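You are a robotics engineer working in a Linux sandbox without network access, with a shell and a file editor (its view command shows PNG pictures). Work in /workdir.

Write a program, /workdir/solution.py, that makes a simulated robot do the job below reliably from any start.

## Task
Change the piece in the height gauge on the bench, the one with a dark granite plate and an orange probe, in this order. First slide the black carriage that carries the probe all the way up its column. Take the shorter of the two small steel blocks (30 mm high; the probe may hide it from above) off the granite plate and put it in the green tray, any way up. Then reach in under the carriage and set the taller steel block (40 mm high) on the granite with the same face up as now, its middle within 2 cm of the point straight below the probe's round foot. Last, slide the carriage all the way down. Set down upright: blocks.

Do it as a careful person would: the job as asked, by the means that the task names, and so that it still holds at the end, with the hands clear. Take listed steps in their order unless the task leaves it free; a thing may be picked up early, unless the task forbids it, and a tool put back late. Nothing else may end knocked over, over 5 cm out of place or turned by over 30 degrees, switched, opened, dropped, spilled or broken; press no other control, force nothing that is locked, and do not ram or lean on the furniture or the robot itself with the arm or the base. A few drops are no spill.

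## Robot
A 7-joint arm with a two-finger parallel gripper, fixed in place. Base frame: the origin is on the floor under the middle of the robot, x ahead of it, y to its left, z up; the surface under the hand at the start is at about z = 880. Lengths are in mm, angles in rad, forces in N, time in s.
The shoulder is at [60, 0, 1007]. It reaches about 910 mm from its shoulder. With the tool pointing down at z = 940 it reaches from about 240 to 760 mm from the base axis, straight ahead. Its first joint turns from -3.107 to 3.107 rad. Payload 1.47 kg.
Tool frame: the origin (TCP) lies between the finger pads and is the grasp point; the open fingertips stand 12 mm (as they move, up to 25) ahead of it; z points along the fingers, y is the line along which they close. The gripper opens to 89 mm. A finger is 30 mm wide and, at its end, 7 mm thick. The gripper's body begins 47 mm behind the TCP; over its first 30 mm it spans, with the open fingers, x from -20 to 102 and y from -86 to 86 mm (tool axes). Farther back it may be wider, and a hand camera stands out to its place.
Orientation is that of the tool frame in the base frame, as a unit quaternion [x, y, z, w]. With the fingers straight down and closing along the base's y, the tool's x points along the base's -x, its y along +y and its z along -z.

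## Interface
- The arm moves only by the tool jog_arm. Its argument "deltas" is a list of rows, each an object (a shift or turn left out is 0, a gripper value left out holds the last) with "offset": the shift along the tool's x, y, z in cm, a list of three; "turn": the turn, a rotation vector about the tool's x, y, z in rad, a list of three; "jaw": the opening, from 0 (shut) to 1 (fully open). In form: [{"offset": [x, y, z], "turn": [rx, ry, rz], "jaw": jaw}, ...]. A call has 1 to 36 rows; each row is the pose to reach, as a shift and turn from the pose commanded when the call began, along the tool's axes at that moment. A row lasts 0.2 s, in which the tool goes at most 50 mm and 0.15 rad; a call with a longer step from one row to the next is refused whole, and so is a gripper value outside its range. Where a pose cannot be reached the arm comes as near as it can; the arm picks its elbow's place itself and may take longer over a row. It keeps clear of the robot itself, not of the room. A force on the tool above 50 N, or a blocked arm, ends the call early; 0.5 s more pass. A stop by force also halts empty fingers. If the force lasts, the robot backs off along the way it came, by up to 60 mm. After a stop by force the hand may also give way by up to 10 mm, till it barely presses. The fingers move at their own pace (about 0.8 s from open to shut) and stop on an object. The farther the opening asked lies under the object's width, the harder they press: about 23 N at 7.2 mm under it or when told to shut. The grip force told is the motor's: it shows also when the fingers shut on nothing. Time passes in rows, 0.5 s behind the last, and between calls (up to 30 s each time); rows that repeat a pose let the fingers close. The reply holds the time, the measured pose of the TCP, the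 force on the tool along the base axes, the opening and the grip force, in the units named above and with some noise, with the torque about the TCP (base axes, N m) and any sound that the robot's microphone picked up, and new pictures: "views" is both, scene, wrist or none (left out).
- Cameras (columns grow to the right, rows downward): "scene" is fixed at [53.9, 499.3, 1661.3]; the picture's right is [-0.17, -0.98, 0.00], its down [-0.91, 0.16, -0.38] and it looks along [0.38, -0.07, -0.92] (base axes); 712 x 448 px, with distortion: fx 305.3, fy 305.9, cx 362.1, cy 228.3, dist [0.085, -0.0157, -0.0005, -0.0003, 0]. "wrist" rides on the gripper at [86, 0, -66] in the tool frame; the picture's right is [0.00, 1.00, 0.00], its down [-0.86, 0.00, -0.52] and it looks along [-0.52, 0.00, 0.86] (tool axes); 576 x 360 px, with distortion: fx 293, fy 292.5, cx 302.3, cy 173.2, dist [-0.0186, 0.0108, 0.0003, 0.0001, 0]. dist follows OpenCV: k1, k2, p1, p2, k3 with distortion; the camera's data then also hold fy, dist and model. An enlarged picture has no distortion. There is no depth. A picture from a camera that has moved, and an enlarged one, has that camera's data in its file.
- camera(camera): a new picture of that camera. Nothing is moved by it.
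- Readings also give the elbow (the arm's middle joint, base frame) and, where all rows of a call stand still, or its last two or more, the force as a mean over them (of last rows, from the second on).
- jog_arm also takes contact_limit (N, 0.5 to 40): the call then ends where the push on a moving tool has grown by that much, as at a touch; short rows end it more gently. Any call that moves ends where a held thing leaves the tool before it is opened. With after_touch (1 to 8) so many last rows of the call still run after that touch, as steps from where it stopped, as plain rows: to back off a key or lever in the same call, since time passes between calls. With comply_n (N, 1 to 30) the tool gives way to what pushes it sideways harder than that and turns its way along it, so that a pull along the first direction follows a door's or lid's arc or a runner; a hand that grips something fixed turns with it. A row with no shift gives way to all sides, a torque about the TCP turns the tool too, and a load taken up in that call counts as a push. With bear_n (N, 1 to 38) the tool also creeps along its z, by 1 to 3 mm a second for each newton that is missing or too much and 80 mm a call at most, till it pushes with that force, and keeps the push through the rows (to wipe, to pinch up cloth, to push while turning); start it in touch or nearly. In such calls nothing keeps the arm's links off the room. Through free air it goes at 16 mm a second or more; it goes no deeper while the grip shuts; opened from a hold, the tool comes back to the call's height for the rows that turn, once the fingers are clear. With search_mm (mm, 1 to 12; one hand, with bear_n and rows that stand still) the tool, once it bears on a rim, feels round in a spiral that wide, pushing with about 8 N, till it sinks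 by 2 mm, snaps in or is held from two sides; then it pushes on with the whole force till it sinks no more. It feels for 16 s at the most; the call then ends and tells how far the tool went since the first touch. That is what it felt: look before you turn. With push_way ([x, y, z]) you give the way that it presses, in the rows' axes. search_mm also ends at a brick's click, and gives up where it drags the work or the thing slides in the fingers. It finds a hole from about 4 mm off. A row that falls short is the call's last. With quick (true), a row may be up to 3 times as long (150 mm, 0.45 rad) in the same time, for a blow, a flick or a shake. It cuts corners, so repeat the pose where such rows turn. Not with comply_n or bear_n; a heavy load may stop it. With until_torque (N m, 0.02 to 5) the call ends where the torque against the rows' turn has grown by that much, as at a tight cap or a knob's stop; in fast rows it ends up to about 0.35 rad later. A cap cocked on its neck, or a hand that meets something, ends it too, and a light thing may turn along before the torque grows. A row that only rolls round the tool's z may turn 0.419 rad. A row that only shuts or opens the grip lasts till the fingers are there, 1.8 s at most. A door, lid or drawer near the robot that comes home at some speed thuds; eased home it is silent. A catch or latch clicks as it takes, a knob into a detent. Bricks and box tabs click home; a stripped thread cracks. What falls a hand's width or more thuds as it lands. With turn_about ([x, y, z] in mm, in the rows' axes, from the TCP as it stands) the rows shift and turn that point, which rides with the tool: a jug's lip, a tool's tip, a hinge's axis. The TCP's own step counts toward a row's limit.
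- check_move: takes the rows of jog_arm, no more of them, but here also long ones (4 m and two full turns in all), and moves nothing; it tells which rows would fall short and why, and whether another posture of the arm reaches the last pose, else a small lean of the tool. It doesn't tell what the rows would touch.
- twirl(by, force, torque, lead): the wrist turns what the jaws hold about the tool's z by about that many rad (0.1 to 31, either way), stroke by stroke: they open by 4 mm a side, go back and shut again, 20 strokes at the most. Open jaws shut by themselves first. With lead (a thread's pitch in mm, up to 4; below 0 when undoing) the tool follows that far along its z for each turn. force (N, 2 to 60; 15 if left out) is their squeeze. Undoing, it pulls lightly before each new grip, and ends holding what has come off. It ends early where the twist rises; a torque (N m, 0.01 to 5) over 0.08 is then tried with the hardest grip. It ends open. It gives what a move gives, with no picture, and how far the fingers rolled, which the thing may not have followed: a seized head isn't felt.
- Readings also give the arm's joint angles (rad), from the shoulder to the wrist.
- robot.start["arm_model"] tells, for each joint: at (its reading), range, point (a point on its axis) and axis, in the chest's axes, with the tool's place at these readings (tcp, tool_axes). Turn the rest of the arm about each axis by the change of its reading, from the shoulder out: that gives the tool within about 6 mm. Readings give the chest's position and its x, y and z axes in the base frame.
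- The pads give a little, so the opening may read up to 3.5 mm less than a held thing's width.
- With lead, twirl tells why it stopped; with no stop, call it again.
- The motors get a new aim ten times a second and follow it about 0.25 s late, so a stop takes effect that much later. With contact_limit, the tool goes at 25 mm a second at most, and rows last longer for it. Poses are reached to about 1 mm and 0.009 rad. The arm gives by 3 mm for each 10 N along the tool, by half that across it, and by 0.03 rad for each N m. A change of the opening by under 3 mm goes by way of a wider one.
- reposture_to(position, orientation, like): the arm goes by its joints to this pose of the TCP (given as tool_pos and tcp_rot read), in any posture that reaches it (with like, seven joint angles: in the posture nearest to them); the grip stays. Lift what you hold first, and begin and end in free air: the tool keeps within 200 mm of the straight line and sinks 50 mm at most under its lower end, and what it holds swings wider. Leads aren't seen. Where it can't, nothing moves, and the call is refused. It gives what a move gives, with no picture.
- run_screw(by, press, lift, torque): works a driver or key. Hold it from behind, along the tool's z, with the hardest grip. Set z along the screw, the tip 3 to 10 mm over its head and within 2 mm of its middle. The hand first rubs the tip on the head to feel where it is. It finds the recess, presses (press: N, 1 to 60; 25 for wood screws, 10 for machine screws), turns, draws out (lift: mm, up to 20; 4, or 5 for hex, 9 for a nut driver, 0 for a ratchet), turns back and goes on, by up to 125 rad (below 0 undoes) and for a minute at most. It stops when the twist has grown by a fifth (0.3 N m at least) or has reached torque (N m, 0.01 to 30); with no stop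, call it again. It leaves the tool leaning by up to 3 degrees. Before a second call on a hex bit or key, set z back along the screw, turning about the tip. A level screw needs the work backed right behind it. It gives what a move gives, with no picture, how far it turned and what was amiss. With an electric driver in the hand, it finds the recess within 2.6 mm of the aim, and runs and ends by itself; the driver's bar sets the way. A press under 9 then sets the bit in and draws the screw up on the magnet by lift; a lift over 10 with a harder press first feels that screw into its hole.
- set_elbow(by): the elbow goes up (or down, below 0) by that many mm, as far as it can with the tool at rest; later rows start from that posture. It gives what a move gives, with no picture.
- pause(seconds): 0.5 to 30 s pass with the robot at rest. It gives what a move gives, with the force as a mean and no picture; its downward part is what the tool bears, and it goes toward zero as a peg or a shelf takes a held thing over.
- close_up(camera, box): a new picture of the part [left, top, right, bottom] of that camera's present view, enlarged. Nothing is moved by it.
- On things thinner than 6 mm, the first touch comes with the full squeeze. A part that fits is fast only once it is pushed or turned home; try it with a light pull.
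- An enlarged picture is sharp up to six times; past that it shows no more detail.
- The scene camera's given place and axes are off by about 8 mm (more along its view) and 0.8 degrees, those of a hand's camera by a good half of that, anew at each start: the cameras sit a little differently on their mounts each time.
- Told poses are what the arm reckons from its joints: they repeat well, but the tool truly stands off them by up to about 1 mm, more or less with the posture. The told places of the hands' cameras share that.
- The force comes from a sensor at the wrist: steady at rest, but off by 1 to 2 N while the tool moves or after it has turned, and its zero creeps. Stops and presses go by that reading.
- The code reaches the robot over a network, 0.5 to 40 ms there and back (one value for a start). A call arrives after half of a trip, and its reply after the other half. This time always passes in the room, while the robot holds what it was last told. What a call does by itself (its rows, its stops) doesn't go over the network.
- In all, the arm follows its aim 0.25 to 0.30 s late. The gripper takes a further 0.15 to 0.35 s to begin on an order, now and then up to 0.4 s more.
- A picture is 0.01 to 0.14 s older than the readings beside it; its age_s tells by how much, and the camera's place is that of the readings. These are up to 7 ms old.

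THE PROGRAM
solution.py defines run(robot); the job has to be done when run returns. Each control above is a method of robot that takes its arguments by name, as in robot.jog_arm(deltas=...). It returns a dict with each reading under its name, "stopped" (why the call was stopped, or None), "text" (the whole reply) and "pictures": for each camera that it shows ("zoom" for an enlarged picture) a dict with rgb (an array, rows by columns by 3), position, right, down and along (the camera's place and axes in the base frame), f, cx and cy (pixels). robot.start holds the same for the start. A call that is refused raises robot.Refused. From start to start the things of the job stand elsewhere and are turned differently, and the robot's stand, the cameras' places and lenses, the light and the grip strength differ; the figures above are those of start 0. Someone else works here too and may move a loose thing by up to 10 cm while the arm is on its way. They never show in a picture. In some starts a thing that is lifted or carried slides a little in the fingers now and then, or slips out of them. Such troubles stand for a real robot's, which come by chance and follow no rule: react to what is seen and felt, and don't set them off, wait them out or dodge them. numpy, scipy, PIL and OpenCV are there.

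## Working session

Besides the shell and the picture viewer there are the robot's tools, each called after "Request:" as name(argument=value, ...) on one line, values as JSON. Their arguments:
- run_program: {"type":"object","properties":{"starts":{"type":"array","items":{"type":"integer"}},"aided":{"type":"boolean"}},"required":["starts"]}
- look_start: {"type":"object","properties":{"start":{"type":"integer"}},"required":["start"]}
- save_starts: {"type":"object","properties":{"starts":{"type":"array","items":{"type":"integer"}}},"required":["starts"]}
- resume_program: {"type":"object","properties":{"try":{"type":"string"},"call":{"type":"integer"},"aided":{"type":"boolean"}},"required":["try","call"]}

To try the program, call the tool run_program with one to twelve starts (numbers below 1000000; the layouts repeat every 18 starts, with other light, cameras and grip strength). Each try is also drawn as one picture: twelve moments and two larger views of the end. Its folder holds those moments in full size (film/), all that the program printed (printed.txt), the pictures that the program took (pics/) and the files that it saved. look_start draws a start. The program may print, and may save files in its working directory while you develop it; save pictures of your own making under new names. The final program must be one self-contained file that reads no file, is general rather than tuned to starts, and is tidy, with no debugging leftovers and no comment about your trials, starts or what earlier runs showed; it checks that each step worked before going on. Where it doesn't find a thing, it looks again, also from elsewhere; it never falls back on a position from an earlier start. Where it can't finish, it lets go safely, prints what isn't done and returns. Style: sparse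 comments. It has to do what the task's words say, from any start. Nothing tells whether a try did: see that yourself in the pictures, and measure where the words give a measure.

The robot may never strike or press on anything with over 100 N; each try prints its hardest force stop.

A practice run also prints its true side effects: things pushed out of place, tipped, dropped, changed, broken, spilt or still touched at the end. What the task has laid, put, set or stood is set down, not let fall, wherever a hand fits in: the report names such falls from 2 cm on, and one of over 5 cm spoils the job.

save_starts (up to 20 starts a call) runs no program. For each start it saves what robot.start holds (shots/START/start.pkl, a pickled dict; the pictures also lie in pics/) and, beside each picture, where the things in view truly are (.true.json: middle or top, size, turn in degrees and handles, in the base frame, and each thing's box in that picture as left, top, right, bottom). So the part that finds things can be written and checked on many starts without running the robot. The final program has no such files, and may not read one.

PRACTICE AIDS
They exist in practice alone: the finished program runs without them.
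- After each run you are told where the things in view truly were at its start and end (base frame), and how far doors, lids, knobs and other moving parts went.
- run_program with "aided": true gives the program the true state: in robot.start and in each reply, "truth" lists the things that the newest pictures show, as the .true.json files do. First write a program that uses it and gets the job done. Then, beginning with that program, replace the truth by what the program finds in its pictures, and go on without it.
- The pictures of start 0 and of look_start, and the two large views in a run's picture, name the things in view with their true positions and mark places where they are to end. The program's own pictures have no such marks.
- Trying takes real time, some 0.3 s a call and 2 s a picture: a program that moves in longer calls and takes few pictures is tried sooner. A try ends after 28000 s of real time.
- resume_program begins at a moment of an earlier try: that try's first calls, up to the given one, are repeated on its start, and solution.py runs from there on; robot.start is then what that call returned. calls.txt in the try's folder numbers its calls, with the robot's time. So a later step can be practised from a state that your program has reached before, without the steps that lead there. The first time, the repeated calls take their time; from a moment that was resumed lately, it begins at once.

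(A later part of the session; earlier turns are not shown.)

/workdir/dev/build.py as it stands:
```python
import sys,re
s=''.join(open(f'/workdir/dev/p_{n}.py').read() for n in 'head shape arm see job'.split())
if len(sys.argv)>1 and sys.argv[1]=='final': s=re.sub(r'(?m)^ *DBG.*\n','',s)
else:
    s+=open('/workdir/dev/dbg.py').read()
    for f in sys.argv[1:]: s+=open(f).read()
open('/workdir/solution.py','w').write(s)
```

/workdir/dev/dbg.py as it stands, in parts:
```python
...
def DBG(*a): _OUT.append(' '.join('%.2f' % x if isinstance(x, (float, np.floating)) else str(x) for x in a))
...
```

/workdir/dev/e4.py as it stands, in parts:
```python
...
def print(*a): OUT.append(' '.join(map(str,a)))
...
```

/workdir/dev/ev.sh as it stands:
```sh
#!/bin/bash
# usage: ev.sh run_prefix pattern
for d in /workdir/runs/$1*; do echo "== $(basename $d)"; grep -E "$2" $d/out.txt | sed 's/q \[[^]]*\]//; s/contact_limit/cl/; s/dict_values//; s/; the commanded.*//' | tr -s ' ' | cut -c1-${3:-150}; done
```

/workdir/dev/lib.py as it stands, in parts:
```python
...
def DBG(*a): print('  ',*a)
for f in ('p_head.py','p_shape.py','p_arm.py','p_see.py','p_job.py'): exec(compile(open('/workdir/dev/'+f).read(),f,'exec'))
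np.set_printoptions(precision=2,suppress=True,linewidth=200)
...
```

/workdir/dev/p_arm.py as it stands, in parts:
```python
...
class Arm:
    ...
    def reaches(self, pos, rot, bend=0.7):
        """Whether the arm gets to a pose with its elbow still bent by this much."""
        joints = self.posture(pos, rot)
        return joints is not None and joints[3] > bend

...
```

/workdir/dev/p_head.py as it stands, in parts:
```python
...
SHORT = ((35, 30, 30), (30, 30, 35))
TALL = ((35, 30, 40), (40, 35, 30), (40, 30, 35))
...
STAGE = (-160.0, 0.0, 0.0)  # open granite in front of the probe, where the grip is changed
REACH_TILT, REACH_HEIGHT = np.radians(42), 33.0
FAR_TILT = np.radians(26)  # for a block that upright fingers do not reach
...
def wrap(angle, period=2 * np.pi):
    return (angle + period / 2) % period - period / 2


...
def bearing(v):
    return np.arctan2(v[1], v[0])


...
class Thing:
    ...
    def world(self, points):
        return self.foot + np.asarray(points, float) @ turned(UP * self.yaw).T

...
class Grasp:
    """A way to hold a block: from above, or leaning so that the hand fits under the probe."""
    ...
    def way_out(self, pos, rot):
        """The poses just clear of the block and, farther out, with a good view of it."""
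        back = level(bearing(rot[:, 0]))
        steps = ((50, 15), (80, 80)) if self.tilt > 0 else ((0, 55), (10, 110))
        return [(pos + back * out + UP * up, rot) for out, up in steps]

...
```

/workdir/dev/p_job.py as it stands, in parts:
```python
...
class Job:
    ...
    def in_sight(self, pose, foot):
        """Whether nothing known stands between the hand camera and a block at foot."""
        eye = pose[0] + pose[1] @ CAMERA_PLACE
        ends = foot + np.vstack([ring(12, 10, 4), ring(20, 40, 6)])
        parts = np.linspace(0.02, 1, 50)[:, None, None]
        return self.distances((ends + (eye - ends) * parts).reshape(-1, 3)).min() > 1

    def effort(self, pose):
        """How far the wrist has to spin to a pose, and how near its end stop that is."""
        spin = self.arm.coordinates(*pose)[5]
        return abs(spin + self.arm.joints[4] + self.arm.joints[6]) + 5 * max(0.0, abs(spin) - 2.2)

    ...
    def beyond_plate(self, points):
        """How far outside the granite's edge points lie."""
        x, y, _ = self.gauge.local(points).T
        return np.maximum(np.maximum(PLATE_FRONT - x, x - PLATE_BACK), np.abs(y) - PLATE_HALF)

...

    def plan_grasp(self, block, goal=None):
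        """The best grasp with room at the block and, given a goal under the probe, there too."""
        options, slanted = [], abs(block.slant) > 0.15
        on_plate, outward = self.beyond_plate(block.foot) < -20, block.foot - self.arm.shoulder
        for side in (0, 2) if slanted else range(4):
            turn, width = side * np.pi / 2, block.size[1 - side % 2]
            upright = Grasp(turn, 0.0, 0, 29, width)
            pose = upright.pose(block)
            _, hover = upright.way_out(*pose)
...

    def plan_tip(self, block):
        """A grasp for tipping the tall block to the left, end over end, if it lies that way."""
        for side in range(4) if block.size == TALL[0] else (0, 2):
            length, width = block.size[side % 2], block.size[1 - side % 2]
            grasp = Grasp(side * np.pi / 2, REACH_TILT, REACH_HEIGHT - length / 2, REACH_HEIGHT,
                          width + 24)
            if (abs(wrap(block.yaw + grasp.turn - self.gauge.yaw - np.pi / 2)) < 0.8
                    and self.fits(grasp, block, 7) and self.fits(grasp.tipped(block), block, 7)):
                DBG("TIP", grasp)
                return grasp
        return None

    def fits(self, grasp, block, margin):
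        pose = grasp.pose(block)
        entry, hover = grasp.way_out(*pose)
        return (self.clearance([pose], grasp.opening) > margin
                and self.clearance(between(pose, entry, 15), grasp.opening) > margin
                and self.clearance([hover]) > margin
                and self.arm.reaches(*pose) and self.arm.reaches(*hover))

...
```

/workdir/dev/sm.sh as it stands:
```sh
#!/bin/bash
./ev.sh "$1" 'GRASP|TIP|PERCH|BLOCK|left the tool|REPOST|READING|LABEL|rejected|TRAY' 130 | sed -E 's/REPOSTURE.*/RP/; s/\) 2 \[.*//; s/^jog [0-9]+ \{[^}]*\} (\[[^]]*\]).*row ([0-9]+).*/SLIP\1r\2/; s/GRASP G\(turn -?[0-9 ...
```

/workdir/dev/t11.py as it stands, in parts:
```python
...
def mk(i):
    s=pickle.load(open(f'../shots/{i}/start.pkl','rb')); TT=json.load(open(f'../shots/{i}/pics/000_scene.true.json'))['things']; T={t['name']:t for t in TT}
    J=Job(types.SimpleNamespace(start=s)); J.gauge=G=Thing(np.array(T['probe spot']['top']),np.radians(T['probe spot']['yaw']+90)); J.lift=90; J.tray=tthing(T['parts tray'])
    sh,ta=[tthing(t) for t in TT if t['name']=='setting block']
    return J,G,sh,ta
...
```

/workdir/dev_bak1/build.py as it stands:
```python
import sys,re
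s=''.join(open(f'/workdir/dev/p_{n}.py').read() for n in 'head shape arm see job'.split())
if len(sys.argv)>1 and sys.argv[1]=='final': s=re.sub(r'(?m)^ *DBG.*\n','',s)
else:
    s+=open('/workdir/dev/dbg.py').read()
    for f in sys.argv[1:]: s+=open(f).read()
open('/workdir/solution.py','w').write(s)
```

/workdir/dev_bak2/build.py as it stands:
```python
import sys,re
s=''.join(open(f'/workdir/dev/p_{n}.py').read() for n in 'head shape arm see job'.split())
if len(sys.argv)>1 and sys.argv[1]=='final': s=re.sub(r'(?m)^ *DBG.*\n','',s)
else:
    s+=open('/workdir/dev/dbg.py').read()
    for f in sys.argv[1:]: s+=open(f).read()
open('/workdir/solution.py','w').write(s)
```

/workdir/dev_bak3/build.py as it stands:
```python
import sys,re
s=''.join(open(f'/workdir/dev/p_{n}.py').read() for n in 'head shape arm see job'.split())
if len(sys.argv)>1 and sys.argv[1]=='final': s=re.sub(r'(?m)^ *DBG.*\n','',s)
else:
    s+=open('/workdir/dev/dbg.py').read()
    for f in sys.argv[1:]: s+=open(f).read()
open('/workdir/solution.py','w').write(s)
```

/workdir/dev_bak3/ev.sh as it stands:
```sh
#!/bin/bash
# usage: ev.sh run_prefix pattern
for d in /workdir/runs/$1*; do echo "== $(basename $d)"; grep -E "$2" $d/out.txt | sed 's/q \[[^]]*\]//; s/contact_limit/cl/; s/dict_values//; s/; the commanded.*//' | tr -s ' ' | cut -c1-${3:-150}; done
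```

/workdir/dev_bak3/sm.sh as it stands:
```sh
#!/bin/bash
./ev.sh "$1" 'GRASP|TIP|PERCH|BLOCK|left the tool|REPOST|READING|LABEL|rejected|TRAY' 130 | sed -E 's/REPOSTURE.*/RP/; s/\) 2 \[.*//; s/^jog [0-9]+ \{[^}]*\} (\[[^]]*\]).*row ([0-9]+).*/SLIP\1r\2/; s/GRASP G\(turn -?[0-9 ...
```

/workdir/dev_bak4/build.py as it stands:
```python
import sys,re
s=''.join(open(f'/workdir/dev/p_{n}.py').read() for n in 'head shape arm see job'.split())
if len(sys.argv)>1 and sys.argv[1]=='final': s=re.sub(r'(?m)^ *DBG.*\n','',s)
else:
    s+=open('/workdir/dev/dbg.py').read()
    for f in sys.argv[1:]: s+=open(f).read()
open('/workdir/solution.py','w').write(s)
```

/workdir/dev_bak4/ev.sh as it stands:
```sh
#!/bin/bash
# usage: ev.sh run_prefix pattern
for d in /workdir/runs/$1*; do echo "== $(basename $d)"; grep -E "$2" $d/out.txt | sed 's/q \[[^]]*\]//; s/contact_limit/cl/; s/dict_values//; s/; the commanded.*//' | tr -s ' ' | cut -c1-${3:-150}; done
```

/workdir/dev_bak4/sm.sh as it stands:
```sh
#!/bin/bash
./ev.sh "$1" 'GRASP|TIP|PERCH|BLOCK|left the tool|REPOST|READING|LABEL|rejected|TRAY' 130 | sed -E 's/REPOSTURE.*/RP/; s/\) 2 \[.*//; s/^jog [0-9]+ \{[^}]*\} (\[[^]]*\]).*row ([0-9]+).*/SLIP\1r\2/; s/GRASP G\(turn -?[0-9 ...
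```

```bash
cd /workdir/dev; python3 - <<'EOF'
s=open('p_job.py').read()
old=s[s.index("    def plan_grasp("):s.index("    def plan_tip(")]
new='''    def grasps_from_above(self, block, turn, width):
        """Ways to take a block across its width from above, each with its cost."""
        upright = Grasp(turn, 0.0, 0, 29, width)
        pose = upright.pose(block)
        _, hover = upright.way_out(*pose)
        within_reach = self.arm.reaches(*pose) and self.arm.reaches(*hover)
        tilt = 0.0 if within_reach or self.beyond_plate(block.foot) < -20 else FAR_TILT
        cost = (0.1 * width + 0.25 * self.effort(pose) + 20 * tilt
                + 2 * (not self.in_sight(hover, block.foot)))
        along_wall = wrap(self.gauge.yaw - block.yaw, np.pi / 2)
        for skew, behind, height, spare in product((0, along_wall), (0, 4, -4, 9, -9, 17, -17),
                                                   (29, 38, 45), (24, 13)):
            if height < block.size[2] + 10 + 6 * (abs(block.slant) > 0.15):
                yield (cost + (abs(behind) + height) / 6 - spare / 10 + 12 * abs(skew),
                       Grasp(turn + skew, tilt, behind, height, width + spare + 30 * abs(skew)))

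    def leaning_grasps(self, block, turn, width):
        """Ways to take a block on the granite with the hand low enough to pass under the probe."""
        outward = np.array([bearing(foot - self.arm.shoulder)
                            for foot in (block.foot, self.gauge.world(STAGE))])
        for skew, behind in product((0, 0.2, -0.2, 0.4, -0.4), (13, 16, 20, 24, 28, 32)):
            aside = wrap(block.yaw + turn + skew - outward)
            wrist_at_stop = aside.min() < 0.07 and aside.max() > -0.07
            if abs(aside[0]) < 1.3 and self.beyond_plate(block.foot) < -20:
                yield (20 + behind / 6 + 2 * aside[0] ** 2 + 8 * abs(skew) + 4 * wrist_at_stop,
                       Grasp(turn + skew, REACH_TILT, behind, REACH_HEIGHT,
                             width + 24 + 30 * abs(skew)))

    def plan_grasp(self, block, goal=None):
        """The best grasp with room at the block and, given a goal under the probe, there too."""
        options = []
        for side in (0, 2) if abs(block.slant) > 0.15 else range(4):
            turn, width = side * np.pi / 2, block.size[1 - side % 2]
            if goal is None:
                options += self.grasps_from_above(block, turn, width)
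            options += self.leaning_grasps(block, turn, width)
        places = [block] if goal is None else [replace(block, foot=goal), block]
        options = [(cost + risk, margin, grasp) for cost, grasp in options
                   for margin, risk in ((7.0, 0), (4.5, 4), (2.0, 25), (-1.0, 50))]
        for _, margin, grasp in sorted(options, key=lambda option: option[0]):
            if all(self.fits(grasp, place, margin) for place in places):
                DBG("GRASP", grasp, margin)
                return grasp
        return None

'''
s=s.replace(old,new); open('p_job.py','w').write(s)
EOF
cat > t26.py <<'EOF'
from t11 import *
for i in range(18):
    if i in (4,16): continue
    J,G,sh,ta=mk(i); J.places={SHORT:sh.foot,TALL:ta.foot}; J.kind=SHORT; t=time.time(); g=J.plan_grasp(sh); J.kind=TALL; h=J.plan_grasp(ta)
    print(i,np.degrees(g.turn).round(),np.degrees(g.tilt).round(),g.behind,np.degrees(h.tilt),h.behind,round(time.time()-t,1),end=' | ')
EOF
python3 t26.py; python3 build.py
```

```text
0 0.0 42.0 28 0.0 0 1.3 | 1 90.0 42.0 13 0.0 0 1.1 | 2 101.0 42.0 13 0.0 0 1.2 | 3 79.0 42.0 13 0.0 0 1.1 | 5 0.0 42.0 13 0.0 0 1.1 | 6 0.0 42.0 13 0.0 0 1.0 | 7 11.0 42.0 28 0.0 0 1.2 | 8 90.0 42.0 13 0.0 0 1.2 | 9 90.0 42.0 13 0.0 0 1.2 | 10 0.0 42.0 24 0.0 17 1.9 | 11 90.0 42.0 13 0.0 0 1.2 | 12 0.0 42.0 16 0.0 0 1.2 | 13 180.0 42.0 20 0.0 0 1.2 | 14 90.0 42.0 13 0.0 0 1.2 | 15 0.0 42.0 13 0.0 0 1.2 | 17 270.0 42.0 24 0.0 0 1.1 | 
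```

```bash
cd /workdir/dev; sed -i 's/aside.min() < 0.07 and aside.max() > -0.07/aside.min() < 0.05 and aside.max() > -0.05/' p_job.py; python3 build.py
```

```text
(no output)
```

Request:
run_program(starts=[9002,9007,9003,9011,9012,9015,9017])

```text
start 9002: the program ran to its end; ended at 250 s after 165 calls; force stops 0; side effects: none; picture: runs/026_start9002/film.png
truly, at the start (base frame, mm): probe carriage middle [596.0, -523.0, 1107.0], slid to 40.0 (shut 0.0, open 90.0); setting block middle [552.0, -481.0, 945.0], turned -135.0 degrees; parts tray middle [342.0, -147.0, 905.0], turned -47.0 degrees; setting block middle [149.0, -267.0, 900.0], turned -60.0 degrees; probe spot top [552.0, -481.0, 930.0], turned -135.0 degrees; route card middle [202.0, -562.0, 880.0], turned -132.0 degrees
truly, at the end (base frame, mm): probe carriage middle [596.0, -523.0, 1057.0], slid to 90.0 (shut 0.0, open 90.0); setting block middle [343.0, -141.0, 899.0], turned -123.0 degrees; parts tray middle [342.0, -147.0, 905.0], turned -47.0 degrees; setting block middle [550.0, -480.0, 950.0], turned -70.0 degrees; probe spot top [552.0, -481.0, 930.0], turned -135.0 degrees; probe plunger middle [552.0, -481.0, 992.0], slid to 40.0 (shut 0.0, open 60.0); calibration pallet middle [710.0, -179.0, 953.0], turned -135.0 degrees; parts brush middle [813.0, -573.0, 897.0], turned -47.0 degrees; fixture pallet middle [938.0, -408.0, 1065.0], turned -135.0 degrees; rubber stamp middle [382.0, -693.0, 919.0], turned -135.0 degrees
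truly, parts that move: probe carriage slides from 0 (shut) to 90 (open) mm: 40 at the start, -0 to 90 on the way, 90 at the end; probe plunger slides from 0 (shut) to 60 (open) mm: -0 at the start, -0 to 40 on the way, 40 at the end; right swing clamp of pallet twenty-three turns from 0 (shut) to 95 (open) degrees: 0 at the start, 0 to 0 on the way, 0 at the end; zero button slides from 0 (shut) to 3 (open) mm: -0 at the start, -0 to -0 on the way, -0 at the end; spray bottle trigger turns from 0 (shut) to 20 (open) degrees: -0 at the start, -0 to -0 on the way, -0 at the end
Done: short block in the tray, tall block under the probe, carriage down.

start 9007: the program ran to its end; ended at 250 s after 164 calls; force stops 0; side effects: none; picture: runs/026_start9007/film.png
truly, at the start (base frame, mm): probe carriage middle [526.0, -664.0, 1107.0], slid to 40.0 (shut 0.0, open 90.0); setting block middle [485.0, -641.0, 945.0], turned -62.0 degrees; parts tray middle [318.0, -247.0, 905.0], turned -135.0 degrees; setting block middle [125.0, -595.0, 900.0], turned -28.0 degrees; probe spot top [481.0, -622.0, 930.0], turned -135.0 degrees
truly, at the end (base frame, mm): probe carriage middle [526.0, -664.0, 1057.0], slid to 90.0 (shut 0.0, open 90.0); setting block middle [316.0, -245.0, 899.0], turned -51.0 degrees; parts tray middle [318.0, -247.0, 905.0], turned -135.0 degrees; setting block middle [480.0, -621.0, 950.0], turned 4.0 degrees; probe spot top [481.0, -622.0, 930.0], turned -135.0 degrees; probe plunger middle [481.0, -622.0, 992.0], slid to 40.0 (shut 0.0, open 60.0); right swing clamp of pallet twenty-three middle [771.0, -561.0, 1134.0], turned to 0.0 degrees (shut 0.0, open 95.0); calibration pallet middle [639.0, -321.0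, 953.0], turned -135.0 degrees; parts brush middle [743.0, -714.0, 897.0], turned -47.0 degrees; fixture pallet middle [867.0, -549.0, 1065.0], turned -135.0 degrees; rubber stamp middle [311.0, -834.0, 919.0], turned -135.0 degrees; cast housing middle [886.0, -568.0, 1102.0], turned -117.0 degrees
truly, parts that move: probe carriage slides from 0 (shut) to 90 (open) mm: 40 at the start, -0 to 90 on the way, 90 at the end; probe plunger slides from 0 (shut) to 60 (open) mm: -0 at the start, -0 to 40 on the way, 40 at the end; zero button slides from 0 (shut) to 3 (open) mm: -0 at the start, -0 to -0 on the way, -0 at the end; right swing clamp of pallet twenty-three turns from 0 (shut) to 95 (open) degrees: 0 at the start, 0 to 0 on the way, 0 at the end; spray bottle trigger turns from 0 (shut) to 20 (open) degrees: -0 at the start, -0 to -0 on the way, -0 at the end
Done: short block in the tray, tall block under the probe, carriage down.

start 9003: the program ran to its end; ended at 255 s after 162 calls; force stops 0; side effects: none; picture: runs/026_start9003/film.png
truly, at the start (base frame, mm): probe carriage middle [593.0, 525.0, 1107.0], slid to 40.0 (shut 0.0, open 90.0); setting block middle [552.0, 481.0, 945.0], turned -45.0 degrees; parts tray middle [161.0, 288.0, 905.0], turned 49.0 degrees; setting block middle [558.0, 36.0, 900.0], turned 168.0 degrees; probe spot top [552.0, 481.0, 930.0], turned -45.0 degrees
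truly, at the end (base frame, mm): probe carriage middle [593.0, 525.0, 1057.0], slid to 90.0 (shut 0.0, open 90.0); setting block middle [159.0, 287.0, 899.0], turned -56.0 degrees; parts tray middle [161.0, 289.0, 905.0], turned 49.0 degrees; setting block middle [552.0, 481.0, 950.0], turned -162.0 degrees; probe spot top [552.0, 481.0, 930.0], turned -45.0 degrees; probe plunger middle [552.0, 481.0, 992.0], slid to 40.0 (shut 0.0, open 60.0); calibration pallet middle [250.0, 639.0, 953.0], turned -45.0 degrees; zero button middle [786.0, 482.0, 985.0], slid to -0.0 (shut 0.0, open 3.0); parts brush middle [643.0, 742.0, 897.0], turned 43.0 degrees; rubber stamp middle [764.0, 311.0, 919.0], turned -45.0 degrees
truly, parts that move: probe carriage slides from 0 (shut) to 90 (open) mm: 40 at the start, -0 to 90 on the way, 90 at the end; probe plunger slides from 0 (shut) to 60 (open) mm: -0 at the start, -0 to 40 on the way, 40 at the end; zero button slides from 0 (shut) to 3 (open) mm: -0 at the start, -0 to -0 on the way, -0 at the end; spray bottle trigger turns from 0 (shut) to 20 (open) degrees: -0 at the start, -0 to -0 on the way, -0 at the end; right swing clamp of pallet twenty-three turns from 0 (shut) to 95 (open) degrees: 0 at the start, 0 to 0 on the way, 0 at the end
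Done: short block in the tray, tall block under the probe, carriage down.

start 9011: the program ran to its end; ended at 264 s after 168 calls; force stops 0; side effects: none; picture: runs/026_start9011/film.png
truly, at the start (base frame, mm): probe carriage middle [841.0, 102.0, 1107.0], slid to 40.0 (shut 0.0, open 90.0); setting block middle [780.0, 100.0, 945.0], turned -90.0 degrees; parts tray middle [400.0, 250.0, 905.0], turned -90.0 degrees; setting block middle [338.0, -210.0, 900.0], turned -158.0 degrees; probe spot top [780.0, 100.0, 930.0], turned -90.0 degrees
truly, at the end (base frame, mm): probe carriage middle [841.0, 102.0, 1057.0], slid to 90.0 (shut 0.0, open 90.0); setting block middle [402.0, 246.0, 899.0], turned -91.0 degrees; parts tray middle [400.0, 250.0, 905.0], turned -90.0 degrees; setting block middle [780.0, 100.0, 950.0], turned -107.0 degrees; probe spot top [780.0, 100.0, 930.0], turned -90.0 degrees; probe plunger middle [780.0, 100.0, 992.0], slid to 40.0 (shut 0.0, open 60.0); right swing clamp of pallet twenty-three middle [942.0, 347.0, 1134.0], turned to 0.0 degrees (shut 0.0, open 95.0); calibration pallet middle [679.0, 425.0, 953.0], turned -90.0 degrees; zero button middle [946.0, -65.0, 985.0], slid to -0.0 (shut 0.0, open 3.0); parts brush middle [1030.0, 220.0, 897.0], turned -2.0 degrees; fixture pallet middle [1002.0, 425.0, 1065.0], turned -90.0 degrees; cast housing middle [1028.0, 425.0, 1102.0], turned -72.0 degrees; rubber stamp middle [810.0, -170.0, 919.0], turned -90.0 degrees
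truly, parts that move: probe carriage slides from 0 (shut) to 90 (open) mm: 40 at the start, -0 to 90 on the way, 90 at the end; probe plunger slides from 0 (shut) to 60 (open) mm: -0 at the start, -0 to 40 on the way, 40 at the end; right swing clamp of pallet twenty-three turns from 0 (shut) to 95 (open) degrees: 0 at the start, 0 to 0 on the way, 0 at the end; spray bottle trigger turns from 0 (shut) to 20 (open) degrees: -0 at the start, -0 to -0 on the way, -0 at the end; zero button slides from 0 (shut) to 3 (open) mm: -0 at the start, -0 to -0 on the way, -0 at the end
Done: short block in the tray, tall block under the probe, carriage down.

start 9012: the program ran to its end; ended at 260 s after 164 calls; force stops 0; side effects: none; picture: runs/026_start9012/film.png
truly, at the start (base frame, mm): probe carriage middle [841.0, 102.0, 1107.0], slid to 40.0 (shut 0.0, open 90.0); setting block middle [783.0, 87.0, 945.0], turned -25.0 degrees; parts tray middle [400.0, 250.0, 905.0], turned -90.0 degrees; setting block middle [420.0, 48.0, 900.0], turned -105.0 degrees; probe spot top [780.0, 100.0, 930.0], turned -90.0 degrees; route card middle [590.0, -205.0, 880.0], turned -87.0 degrees
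truly, at the end (base frame, mm): probe carriage middle [841.0, 102.0, 1057.0], slid to 90.0 (shut 0.0, open 90.0); setting block middle [396.0, 253.0, 899.0], turned -25.0 degrees; parts tray middle [400.0, 250.0, 905.0], turned -90.0 degrees; setting block middle [780.0, 100.0, 950.0], turned -106.0 degrees; probe spot top [780.0, 100.0, 930.0], turned -90.0 degrees; probe plunger middle [780.0, 100.0, 992.0], slid to 40.0 (shut 0.0, open 60.0); right swing clamp of pallet twenty-three middle [942.0, 348.0, 1134.0], turned to 0.0 degrees (shut 0.0, open 95.0); calibration pallet middle [678.0, 425.0, 953.0], turned -90.0 degrees; parts brush middle [1030.0, 220.0, 897.0], turned -2.0 degrees; fixture pallet middle [1001.0, 425.0, 1065.0], turned -90.0 degrees; cast housing middle [1028.0, 425.0, 1102.0], turned -72.0 degrees; rubber stamp middle [810.0, -170.0, 919.0], turned -90.0 degrees
truly, parts that move: probe carriage slides from 0 (shut) to 90 (open) mm: 40 at the start, -0 to 90 on the way, 90 at the end; probe plunger slides from 0 (shut) to 60 (open) mm: -0 at the start, -0 to 40 on the way, 40 at the end; right swing clamp of pallet twenty-three turns from 0 (shut) to 95 (open) degrees: 0 at the start, 0 to 0 on the way, 0 at the end; spray bottle trigger turns from 0 (shut) to 20 (open) degrees: -0 at the start, -0 to -0 on the way, -0 at the end; left swing clamp of pallet twenty-three turns from 0 (shut) to 95 (open) degrees: 0 at the start, 0 to 0 on the way, 0 at the end; zero button slides from 0 (shut) to 3 (open) mm: -0 at the start, -0 to -0 on the way, -0 at the end
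Done: short block in the tray, tall block under the probe, carriage down.

start 9015: the program ran to its end; ended at 479 s after 340 calls; force stops 0; side effects: none; picture: runs/026_start9015/film.png
truly, at the start (base frame, mm): probe carriage middle [841.0, 102.0, 1107.0], slid to 40.0 (shut 0.0, open 90.0); setting block middle [776.0, 108.0, 945.0], turned -9.0 degrees; parts tray middle [361.0, 195.0, 905.0], turned 2.0 degrees; setting block middle [342.0, -209.0, 900.0], turned -135.0 degrees; probe spot top [780.0, 100.0, 930.0], turned -90.0 degrees
truly, at the end (base frame, mm): probe carriage middle [841.0, 102.0, 1057.0], slid to 90.0 (shut 0.0, open 90.0); setting block middle [363.0, 191.0, 899.0], turned 88.0 degrees; parts tray middle [360.0, 195.0, 905.0], turned 2.0 degrees; setting block middle [774.0, 101.0, 950.0], turned 95.0 degrees; probe spot top [780.0, 100.0, 930.0], turned -90.0 degrees; probe plunger middle [780.0, 100.0, 992.0], slid to 40.0 (shut 0.0, open 60.0); right swing clamp of pallet twenty-three middle [942.0, 347.0, 1134.0], turned to 0.0 degrees (shut 0.0, open 95.0); calibration pallet middle [679.0, 425.0, 953.0], turned -90.0 degrees; zero button middle [946.0, -65.0, 985.0], slid to -0.0 (shut 0.0, open 3.0); parts brush middle [1030.0, 220.0, 897.0], turned -2.0 degrees; fixture pallet middle [1002.0, 425.0, 1065.0], turned -90.0 degrees; cast housing middle [1028.0, 425.0, 1102.0], turned -72.0 degrees; rubber stamp middle [810.0, -170.0, 919.0], turned -90.0 degrees
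truly, parts that move: probe carriage slides from 0 (shut) to 90 (open) mm: 40 at the start, -0 to 90 on the way, 90 at the end; probe plunger slides from 0 (shut) to 60 (open) mm: -0 at the start, -0 to 40 on the way, 40 at the end; right swing clamp of pallet twenty-three turns from 0 (shut) to 95 (open) degrees: 0 at the start, 0 to 0 on the way, 0 at the end; zero button slides from 0 (shut) to 3 (open) mm: -0 at the start, -0 to -0 on the way, -0 at the end; spray bottle trigger turns from 0 (shut) to 20 (open) degrees: -0 at the start, -0 to -0 on the way, -0 at the end; left swing clamp of pallet twenty-three turns from 0 (shut) to 95 (open) degrees: 0 at the start, 0 to 0 on the way, 0 at the end
Done: short block in the tray, tall block under the probe, carriage down.

start 9017: the program ran to its end; ended at 255 s after 165 calls; force stops 0; side effects: none; picture: runs/026_start9017/film.png
truly, at the start (base frame, mm): probe carriage middle [452.0, 667.0, 1107.0], slid to 40.0 (shut 0.0, open 90.0); setting block middle [418.0, 636.0, 945.0], turned -176.0 degrees; parts tray middle [27.0, 447.0, 905.0], turned 47.0 degrees; setting block middle [280.0, 250.0, 900.0], turned -19.0 degrees
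truly, at the end (base frame, mm): probe carriage middle [452.0, 667.0, 1057.0], slid to 90.0 (shut 0.0, open 90.0); setting block middle [32.0, 445.0, 899.0], turned -176.0 degrees; parts tray middle [27.0, 447.0, 905.0], turned 47.0 degrees; setting block middle [410.0, 621.0, 950.0], turned -51.0 degrees; probe spot top [410.0, 622.0, 930.0], turned -45.0 degrees; probe plunger middle [410.0, 622.0, 992.0], slid to 40.0 (shut 0.0, open 60.0); calibration pallet middle [108.0, 780.0, 953.0], turned -45.0 degrees; zero button middle [644.0, 624.0, 985.0], slid to -0.0 (shut 0.0, open 3.0); parts brush middle [502.0, 884.0, 897.0], turned 43.0 degrees; rubber stamp middle [622.0, 453.0, 919.0], turned -45.0 degrees
truly, parts that move: probe carriage slides from 0 (shut) to 90 (open) mm: 40 at the start, -0 to 90 on the way, 90 at the end; probe plunger slides from 0 (shut) to 60 (open) mm: -0 at the start, -0 to 40 on the way, 40 at the end; zero button slides from 0 (shut) to 3 (open) mm: -0 at the start, -0 to -0 on the way, -0 at the end; spray bottle trigger turns from 0 (shut) to 20 (open) degrees: -0 at the start, -0 to -0 on the way, -0 at the end; right swing clamp of pallet twenty-three turns from 0 (shut) to 95 (open) degrees: 0 at the start, 0 to 0 on the way, 0 at the end
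Done: short block in the tray, tall block under the probe, carriage down.
```

```bash
cd /workdir/dev; ./sm.sh 026 | grep -E "9015"; echo; grep -E "STEP|left the tool|^grip 0|CONFIRM" ../runs/026_start9015/out.txt | cut -c1-110
```

```text
== 026_start9015|TRAY 0.63 364 194 879 2d|B0.92 340 -208 879 45d T|B0.98 775 109 929 171d S|g42 b13|B0.91 833 176 929 166d S|g42 b20|B0.95 618 100 929 166d S|g0 b0|SLIP[370 194 993. ]r12|TRAY 0.52 363 191 879 92d|B0.97 523 104 879 87d S|g0 b0|B1.00 362 192 883 88d S|B0.96 341 -208 879 44d T|g0 b0|SLIP[ 507 -104 975.8]r13|B0.96 480 -137 879 50d T|g0 b0|SLIP[610 73 989.1]r15|rej|rej|B0.82 576 -103 879 113d 40x30x35|g0 b0|B0.99 618 101 929 96d 40x30x35|TIP G(turn 0 tilt 42 b13|B0.99 617 103 929 96d T|LABEL 0.45 0.19 0.14|LABEL 0.45 0.45 0.78|TIP G(turn 0 tilt 42 b15|B1.00 615 107 929 96d 40x30x35|TIP G(turn 0 tilt 42 b13|B0.98 614 106 929 96d T|LABEL 0.45 0.12 0.13|LABEL 0.45 0.77 0.46|g42 b13|B0.96 775 102 929 95d T|READING 40.50|

STEP find the gauge
STEP find the tray
STEP find the tall block
STEP slide the carriage up
grip 0 17.50 [ 852.   179.2 1115.5] [0.4 0.2 0.2]
STEP put the short block in the tray
CONFIRM 0.45 0.93 [0.8  0.23 0.  ] 1.43
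CONFIRM 0.25 0.02 [ 1.15  2.48 10.9 ] 0.00
CONFIRM 0.45 0.92 [-0.23 -0.5   0.  ] -0.67
CONFIRM 0.25 0.89 [-1.42  0.35  1.37] 0.00
grip 0 30.10 [813.7 180.7 963. ] [ 0.3 -0.5  0. ]
CONFIRM 0.45 0.95 [-1.5 -0.5  0. ] 0.00
CONFIRM 0.25 0.91 [-0.1  -0.13  1.53] 0.00
grip 0 30.10 [618.  100.2 958.6] [ 0.1 -0.3  0.1]
jog 12 {} [370.3 194.1 993. ] err [ 6.34 -0.36 -0.29] 0.01 q [ 0.7  -0.37 -0.12  2.33 -0.05  1.18  0.85] F [ 0
CONFIRM 0.45 0.84 [0.4 0.3 0. ] 0.95
CONFIRM 0.25 0.63 [ 2.08 -0.12 -1.17] 0.00
grip 0 34.60 [523.7 103.8 908.4] [0.3 0.4 0.1]
STEP set the tall block under the probe
CONFIRM 0.45 0.95 [0.23 0.5  0.  ] 0.76
CONFIRM 0.25 0.93 [ 1.47  1.22 -1.45] 0.00
grip 0 30.10 [ 341.5 -208.5  909.2] [0.  0.3 0.2]
jog 20 {} [ 507.5 -104.7  975.8] err [-111.69 -204.87  -13.49] 0.26 q [-0.59 -0.05  0.35  2.07  0.01  1.11  1.
CONFIRM 0.45 0.93 [0.   0.23 0.  ] 0.00
CONFIRM 0.25 0.89 [ 0.95  1.43 -1.28] 0.00
grip 0 30.10 [ 480.9 -137.5  909.2] [ 0.6 -0.5  0.2]
jog 15 {} [610.8  73.7 989.1] err [ -8.39 -26.47  -0.19] 0.08 q [-0.24  0.31  0.43  1.61 -0.13  1.26  1.76] F 
CONFIRM 0.45 0.95 [-0.23 -0.03  0.  ] 0.67
CONFIRM 0.25 0.90 [-0.6   1.07 -0.93] 0.00
grip 0 30.10 [ 576.4 -103.6  909.4] [ 0.3 -0.1  0.6]
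CONFIRM 0.45 0.94 [-0.77  0.    0.  ] 0.10
CONFIRM 0.25 0.91 [-0.28  0.    1.23] 0.00
grip 0 30.10 [620.6  89.4 963. ] [ 0.  -0.2  0. ]
CONFIRM 0.45 0.93 [-0.27  1.27  0.  ] 0.10
CONFIRM 0.25 0.91 [ 0.22 -1.17  1.58] 0.00
grip 0 30.10 [618.8  87.3 962.1] [0.7 0.1 0.3]
CONFIRM 0.45 0.94 [-0.23  1.23  0.  ] 0.00
CONFIRM 0.25 0.90 [-0.03 -1.7   1.35] 0.00
grip 0 30.10 [617.8  94.3 962.9] [0.5 0.1 0.5]
CONFIRM 0.45 0.94 [1.77 0.27 0.  ] 0.10
CONFIRM 0.25 0.86 [-0.48  0.28  1.7 ] 0.00
grip 0 34.60 [603.1 104.3 963.5] [-0.3  0.2  0. ]
STEP slide the carriage down
grip 0 17.50 [ 852.2  179.8 1155.3] [-2.1  0.3  0.1]
```

```bash
cd /workdir/dev; cp -r ../dev ../dev_bak5; python3 build.py final; cd ..; wc solution.py; awk 'length>100' solution.py; grep -n -E "DBG|pickle|open\(|truth|self\.time|self\.force" solution.py; python3 -m pyflakes solution.py 2>&1 | head; python3 - <<'EOF'
import ast,re,collections
s=open('/workdir/solution.py').read(); t=ast.parse(s)
names=[n.name for n in ast.walk(t) if isinstance(n,(ast.FunctionDef,ast.ClassDef))]+re.findall(r'\b[A-Z][A-Z_]+\b',s)
print([n for n in set(names) if len(re.findall(r'\b'+n+r'\b',s))<2])
for f in ast.walk(t):
    if isinstance(f,ast.FunctionDef):
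        st={n.id for n in ast.walk(f) if isinstance(n,ast.Name) and isinstance(n.ctx,ast.Store)}; ld={n.id for n in ast.walk(f) if isinstance(n,ast.Name) and isinstance(n.ctx,ast.Load)}
        if st-ld-{'_'}: print(f.name,st-ld)
EOF
grep -n "#" solution.py | cut -c1-140; sed -n '/def travel/,/def must/p' solution.py
```

```text
 1409  8018 68410 solution.py
python3.13: No module named pyflakes
['CHAIN_APPROX_NONE', 'CC_STAT_AREA', 'TCP', 'INTER_AREA', 'BORDER_REPLICATE', 'INTER_LINEAR', 'FONT_HERSHEY_SIMPLEX', 'RETR_EXTERNAL', 'ZY']
20:# The gauge's frame: origin on the granite below the probe, x toward the column, y to the left.
25:# Heights on the carriage, counted from the probe's foot when that hangs free.
29:# Each block's length, width and height: upright first, then lying on a side.
33:STAGE = (-160.0, 0.0, 0.0)  # open granite in front of the probe, where the grip is changed
35:FAR_TILT = np.radians(26)  # for a block that upright fingers do not reach
36:ORANGE, GREEN = ((13, 36), 0.55), ((115, 175), 0.22)  # hues and least saturation
43:# ---------------------------------------------------------------- geometry
181:            slab((PLATE_BACK, -600, -100), (500, 600, 300)),  # the display and all else behind
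183:            post(COLUMN_X, -42, 9, 0, lift + 125),  # the gas spring
212:# ---------------------------------------------------------------- the arm
234:        # Rows count from the commanded axes, so keep those while the tool has followed them.
350:# ---------------------------------------------------------------- pictures
597:    plate -= 2 * np.sign(plate)  # the chamfer
766:# ---------------------------------------------------------------- the job
774:        self.places = {}  # where each block, SHORT or TALL, was last
775:        self.kind = TALL  # the block being worked on
783:    # -- moving clear of things
840:            # With the rolling joints at their end stops, the bending ones have to lift the hand.
877:    # -- looking
880:        # Pictures lag behind the readings, so the arm has to be at rest.
1070:    # -- the carriage
1113:    # -- the blocks
1193:            self.find_tray()  # it may have shifted and left room for the next attempt
1322:            # A block that fell into the tray is set down afresh where the fingers have room.
    def travel(self, pos, rot):
        """Goes to a pose in free air, and keeps the elbow from straying to one side."""
        arm = self.arm
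        if abs(arm.joints[2]) > 0.9:
            self.untwist()
        self.go_round(pos, rot)
        posture = arm.posture(pos, rot)
        if posture is not None and abs(arm.joints[2]) > abs(posture[2]) + 0.4:
            swing = arm.swing(posture)
            if all(arm.is_near(*pose, 30, 0.15) for pose in swing) and self.room(swing) > 15:
                arm.reposture(posture)
        arm.settle(pos, rot)

    def untwist(self):
        """Sets a badly twisted arm right, well away from things."""
        arm = self.arm
        azimuth, *_, spin = arm.coordinates(arm.pos, arm.rot)
        away = arm.pose([azimuth, 380, CLEAR_Z, 0, 0, np.clip(spin, -2, 2)])
        posture = arm.posture(*away)
        try:
            self.go_round(*away)
        except Failed:
            # With the rolling joints at their end stops, the bending ones have to lift the hand.
            bends = product([0], (0, -0.3, 0.3), [0], (0, -0.4, -0.8), [0], (0, -0.5, 0.5), [0])
            if not any(self.room(arm.swing(lifted, posture)[2:]) > 20 and arm.reposture(lifted)
                       for lifted in np.clip(arm.joints + list(bends), *arm.limits)):
                raise
        arm.reposture(posture)

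    def go_round(self, pos, rot):
        """Goes to a pose, drawing back and up on the way as far as is needed."""
        arm = self.arm
        ends = [(arm.pos, arm.rot), (pos, rot)]
        margin = min(18, self.room(ends) - 2)

        def drawn_back(at, axes, back, inward, up):
            out = (at - arm.shoulder) * [1, 1, 0]
            inward = np.clip(np.linalg.norm(out) - 420, 0, inward)
            up = np.clip(CLEAR_Z + 10 - at[2], 0, up)
            return at - axes[:, 2] * back - unit(out) * inward + UP * up, axes

        for detour in ((0, 0, 0), (20, 20, 10), (0, 60, 20), (30, 80, 40), (0, 130, 50),
                       (40, 150, 100), (0, 0, 120), (0, 220, 160)):
            first, last = (drawn_back(*end, *detour) for end in ends)
            path = arm.arc(first, last)
            if any(detour):
                path = between(ends[0], first, 30) + path + between(last, ends[1], 30)
            if (self.room(path) >= margin
                    and all(arm.reaches(*pose, bend=0.5) for pose in path[3:-3:4])):
                break
        else:
            raise Failed("no clear way for the hand")
        self.must(arm.follow(path))

    @staticmethod
    def must(stopped):
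```

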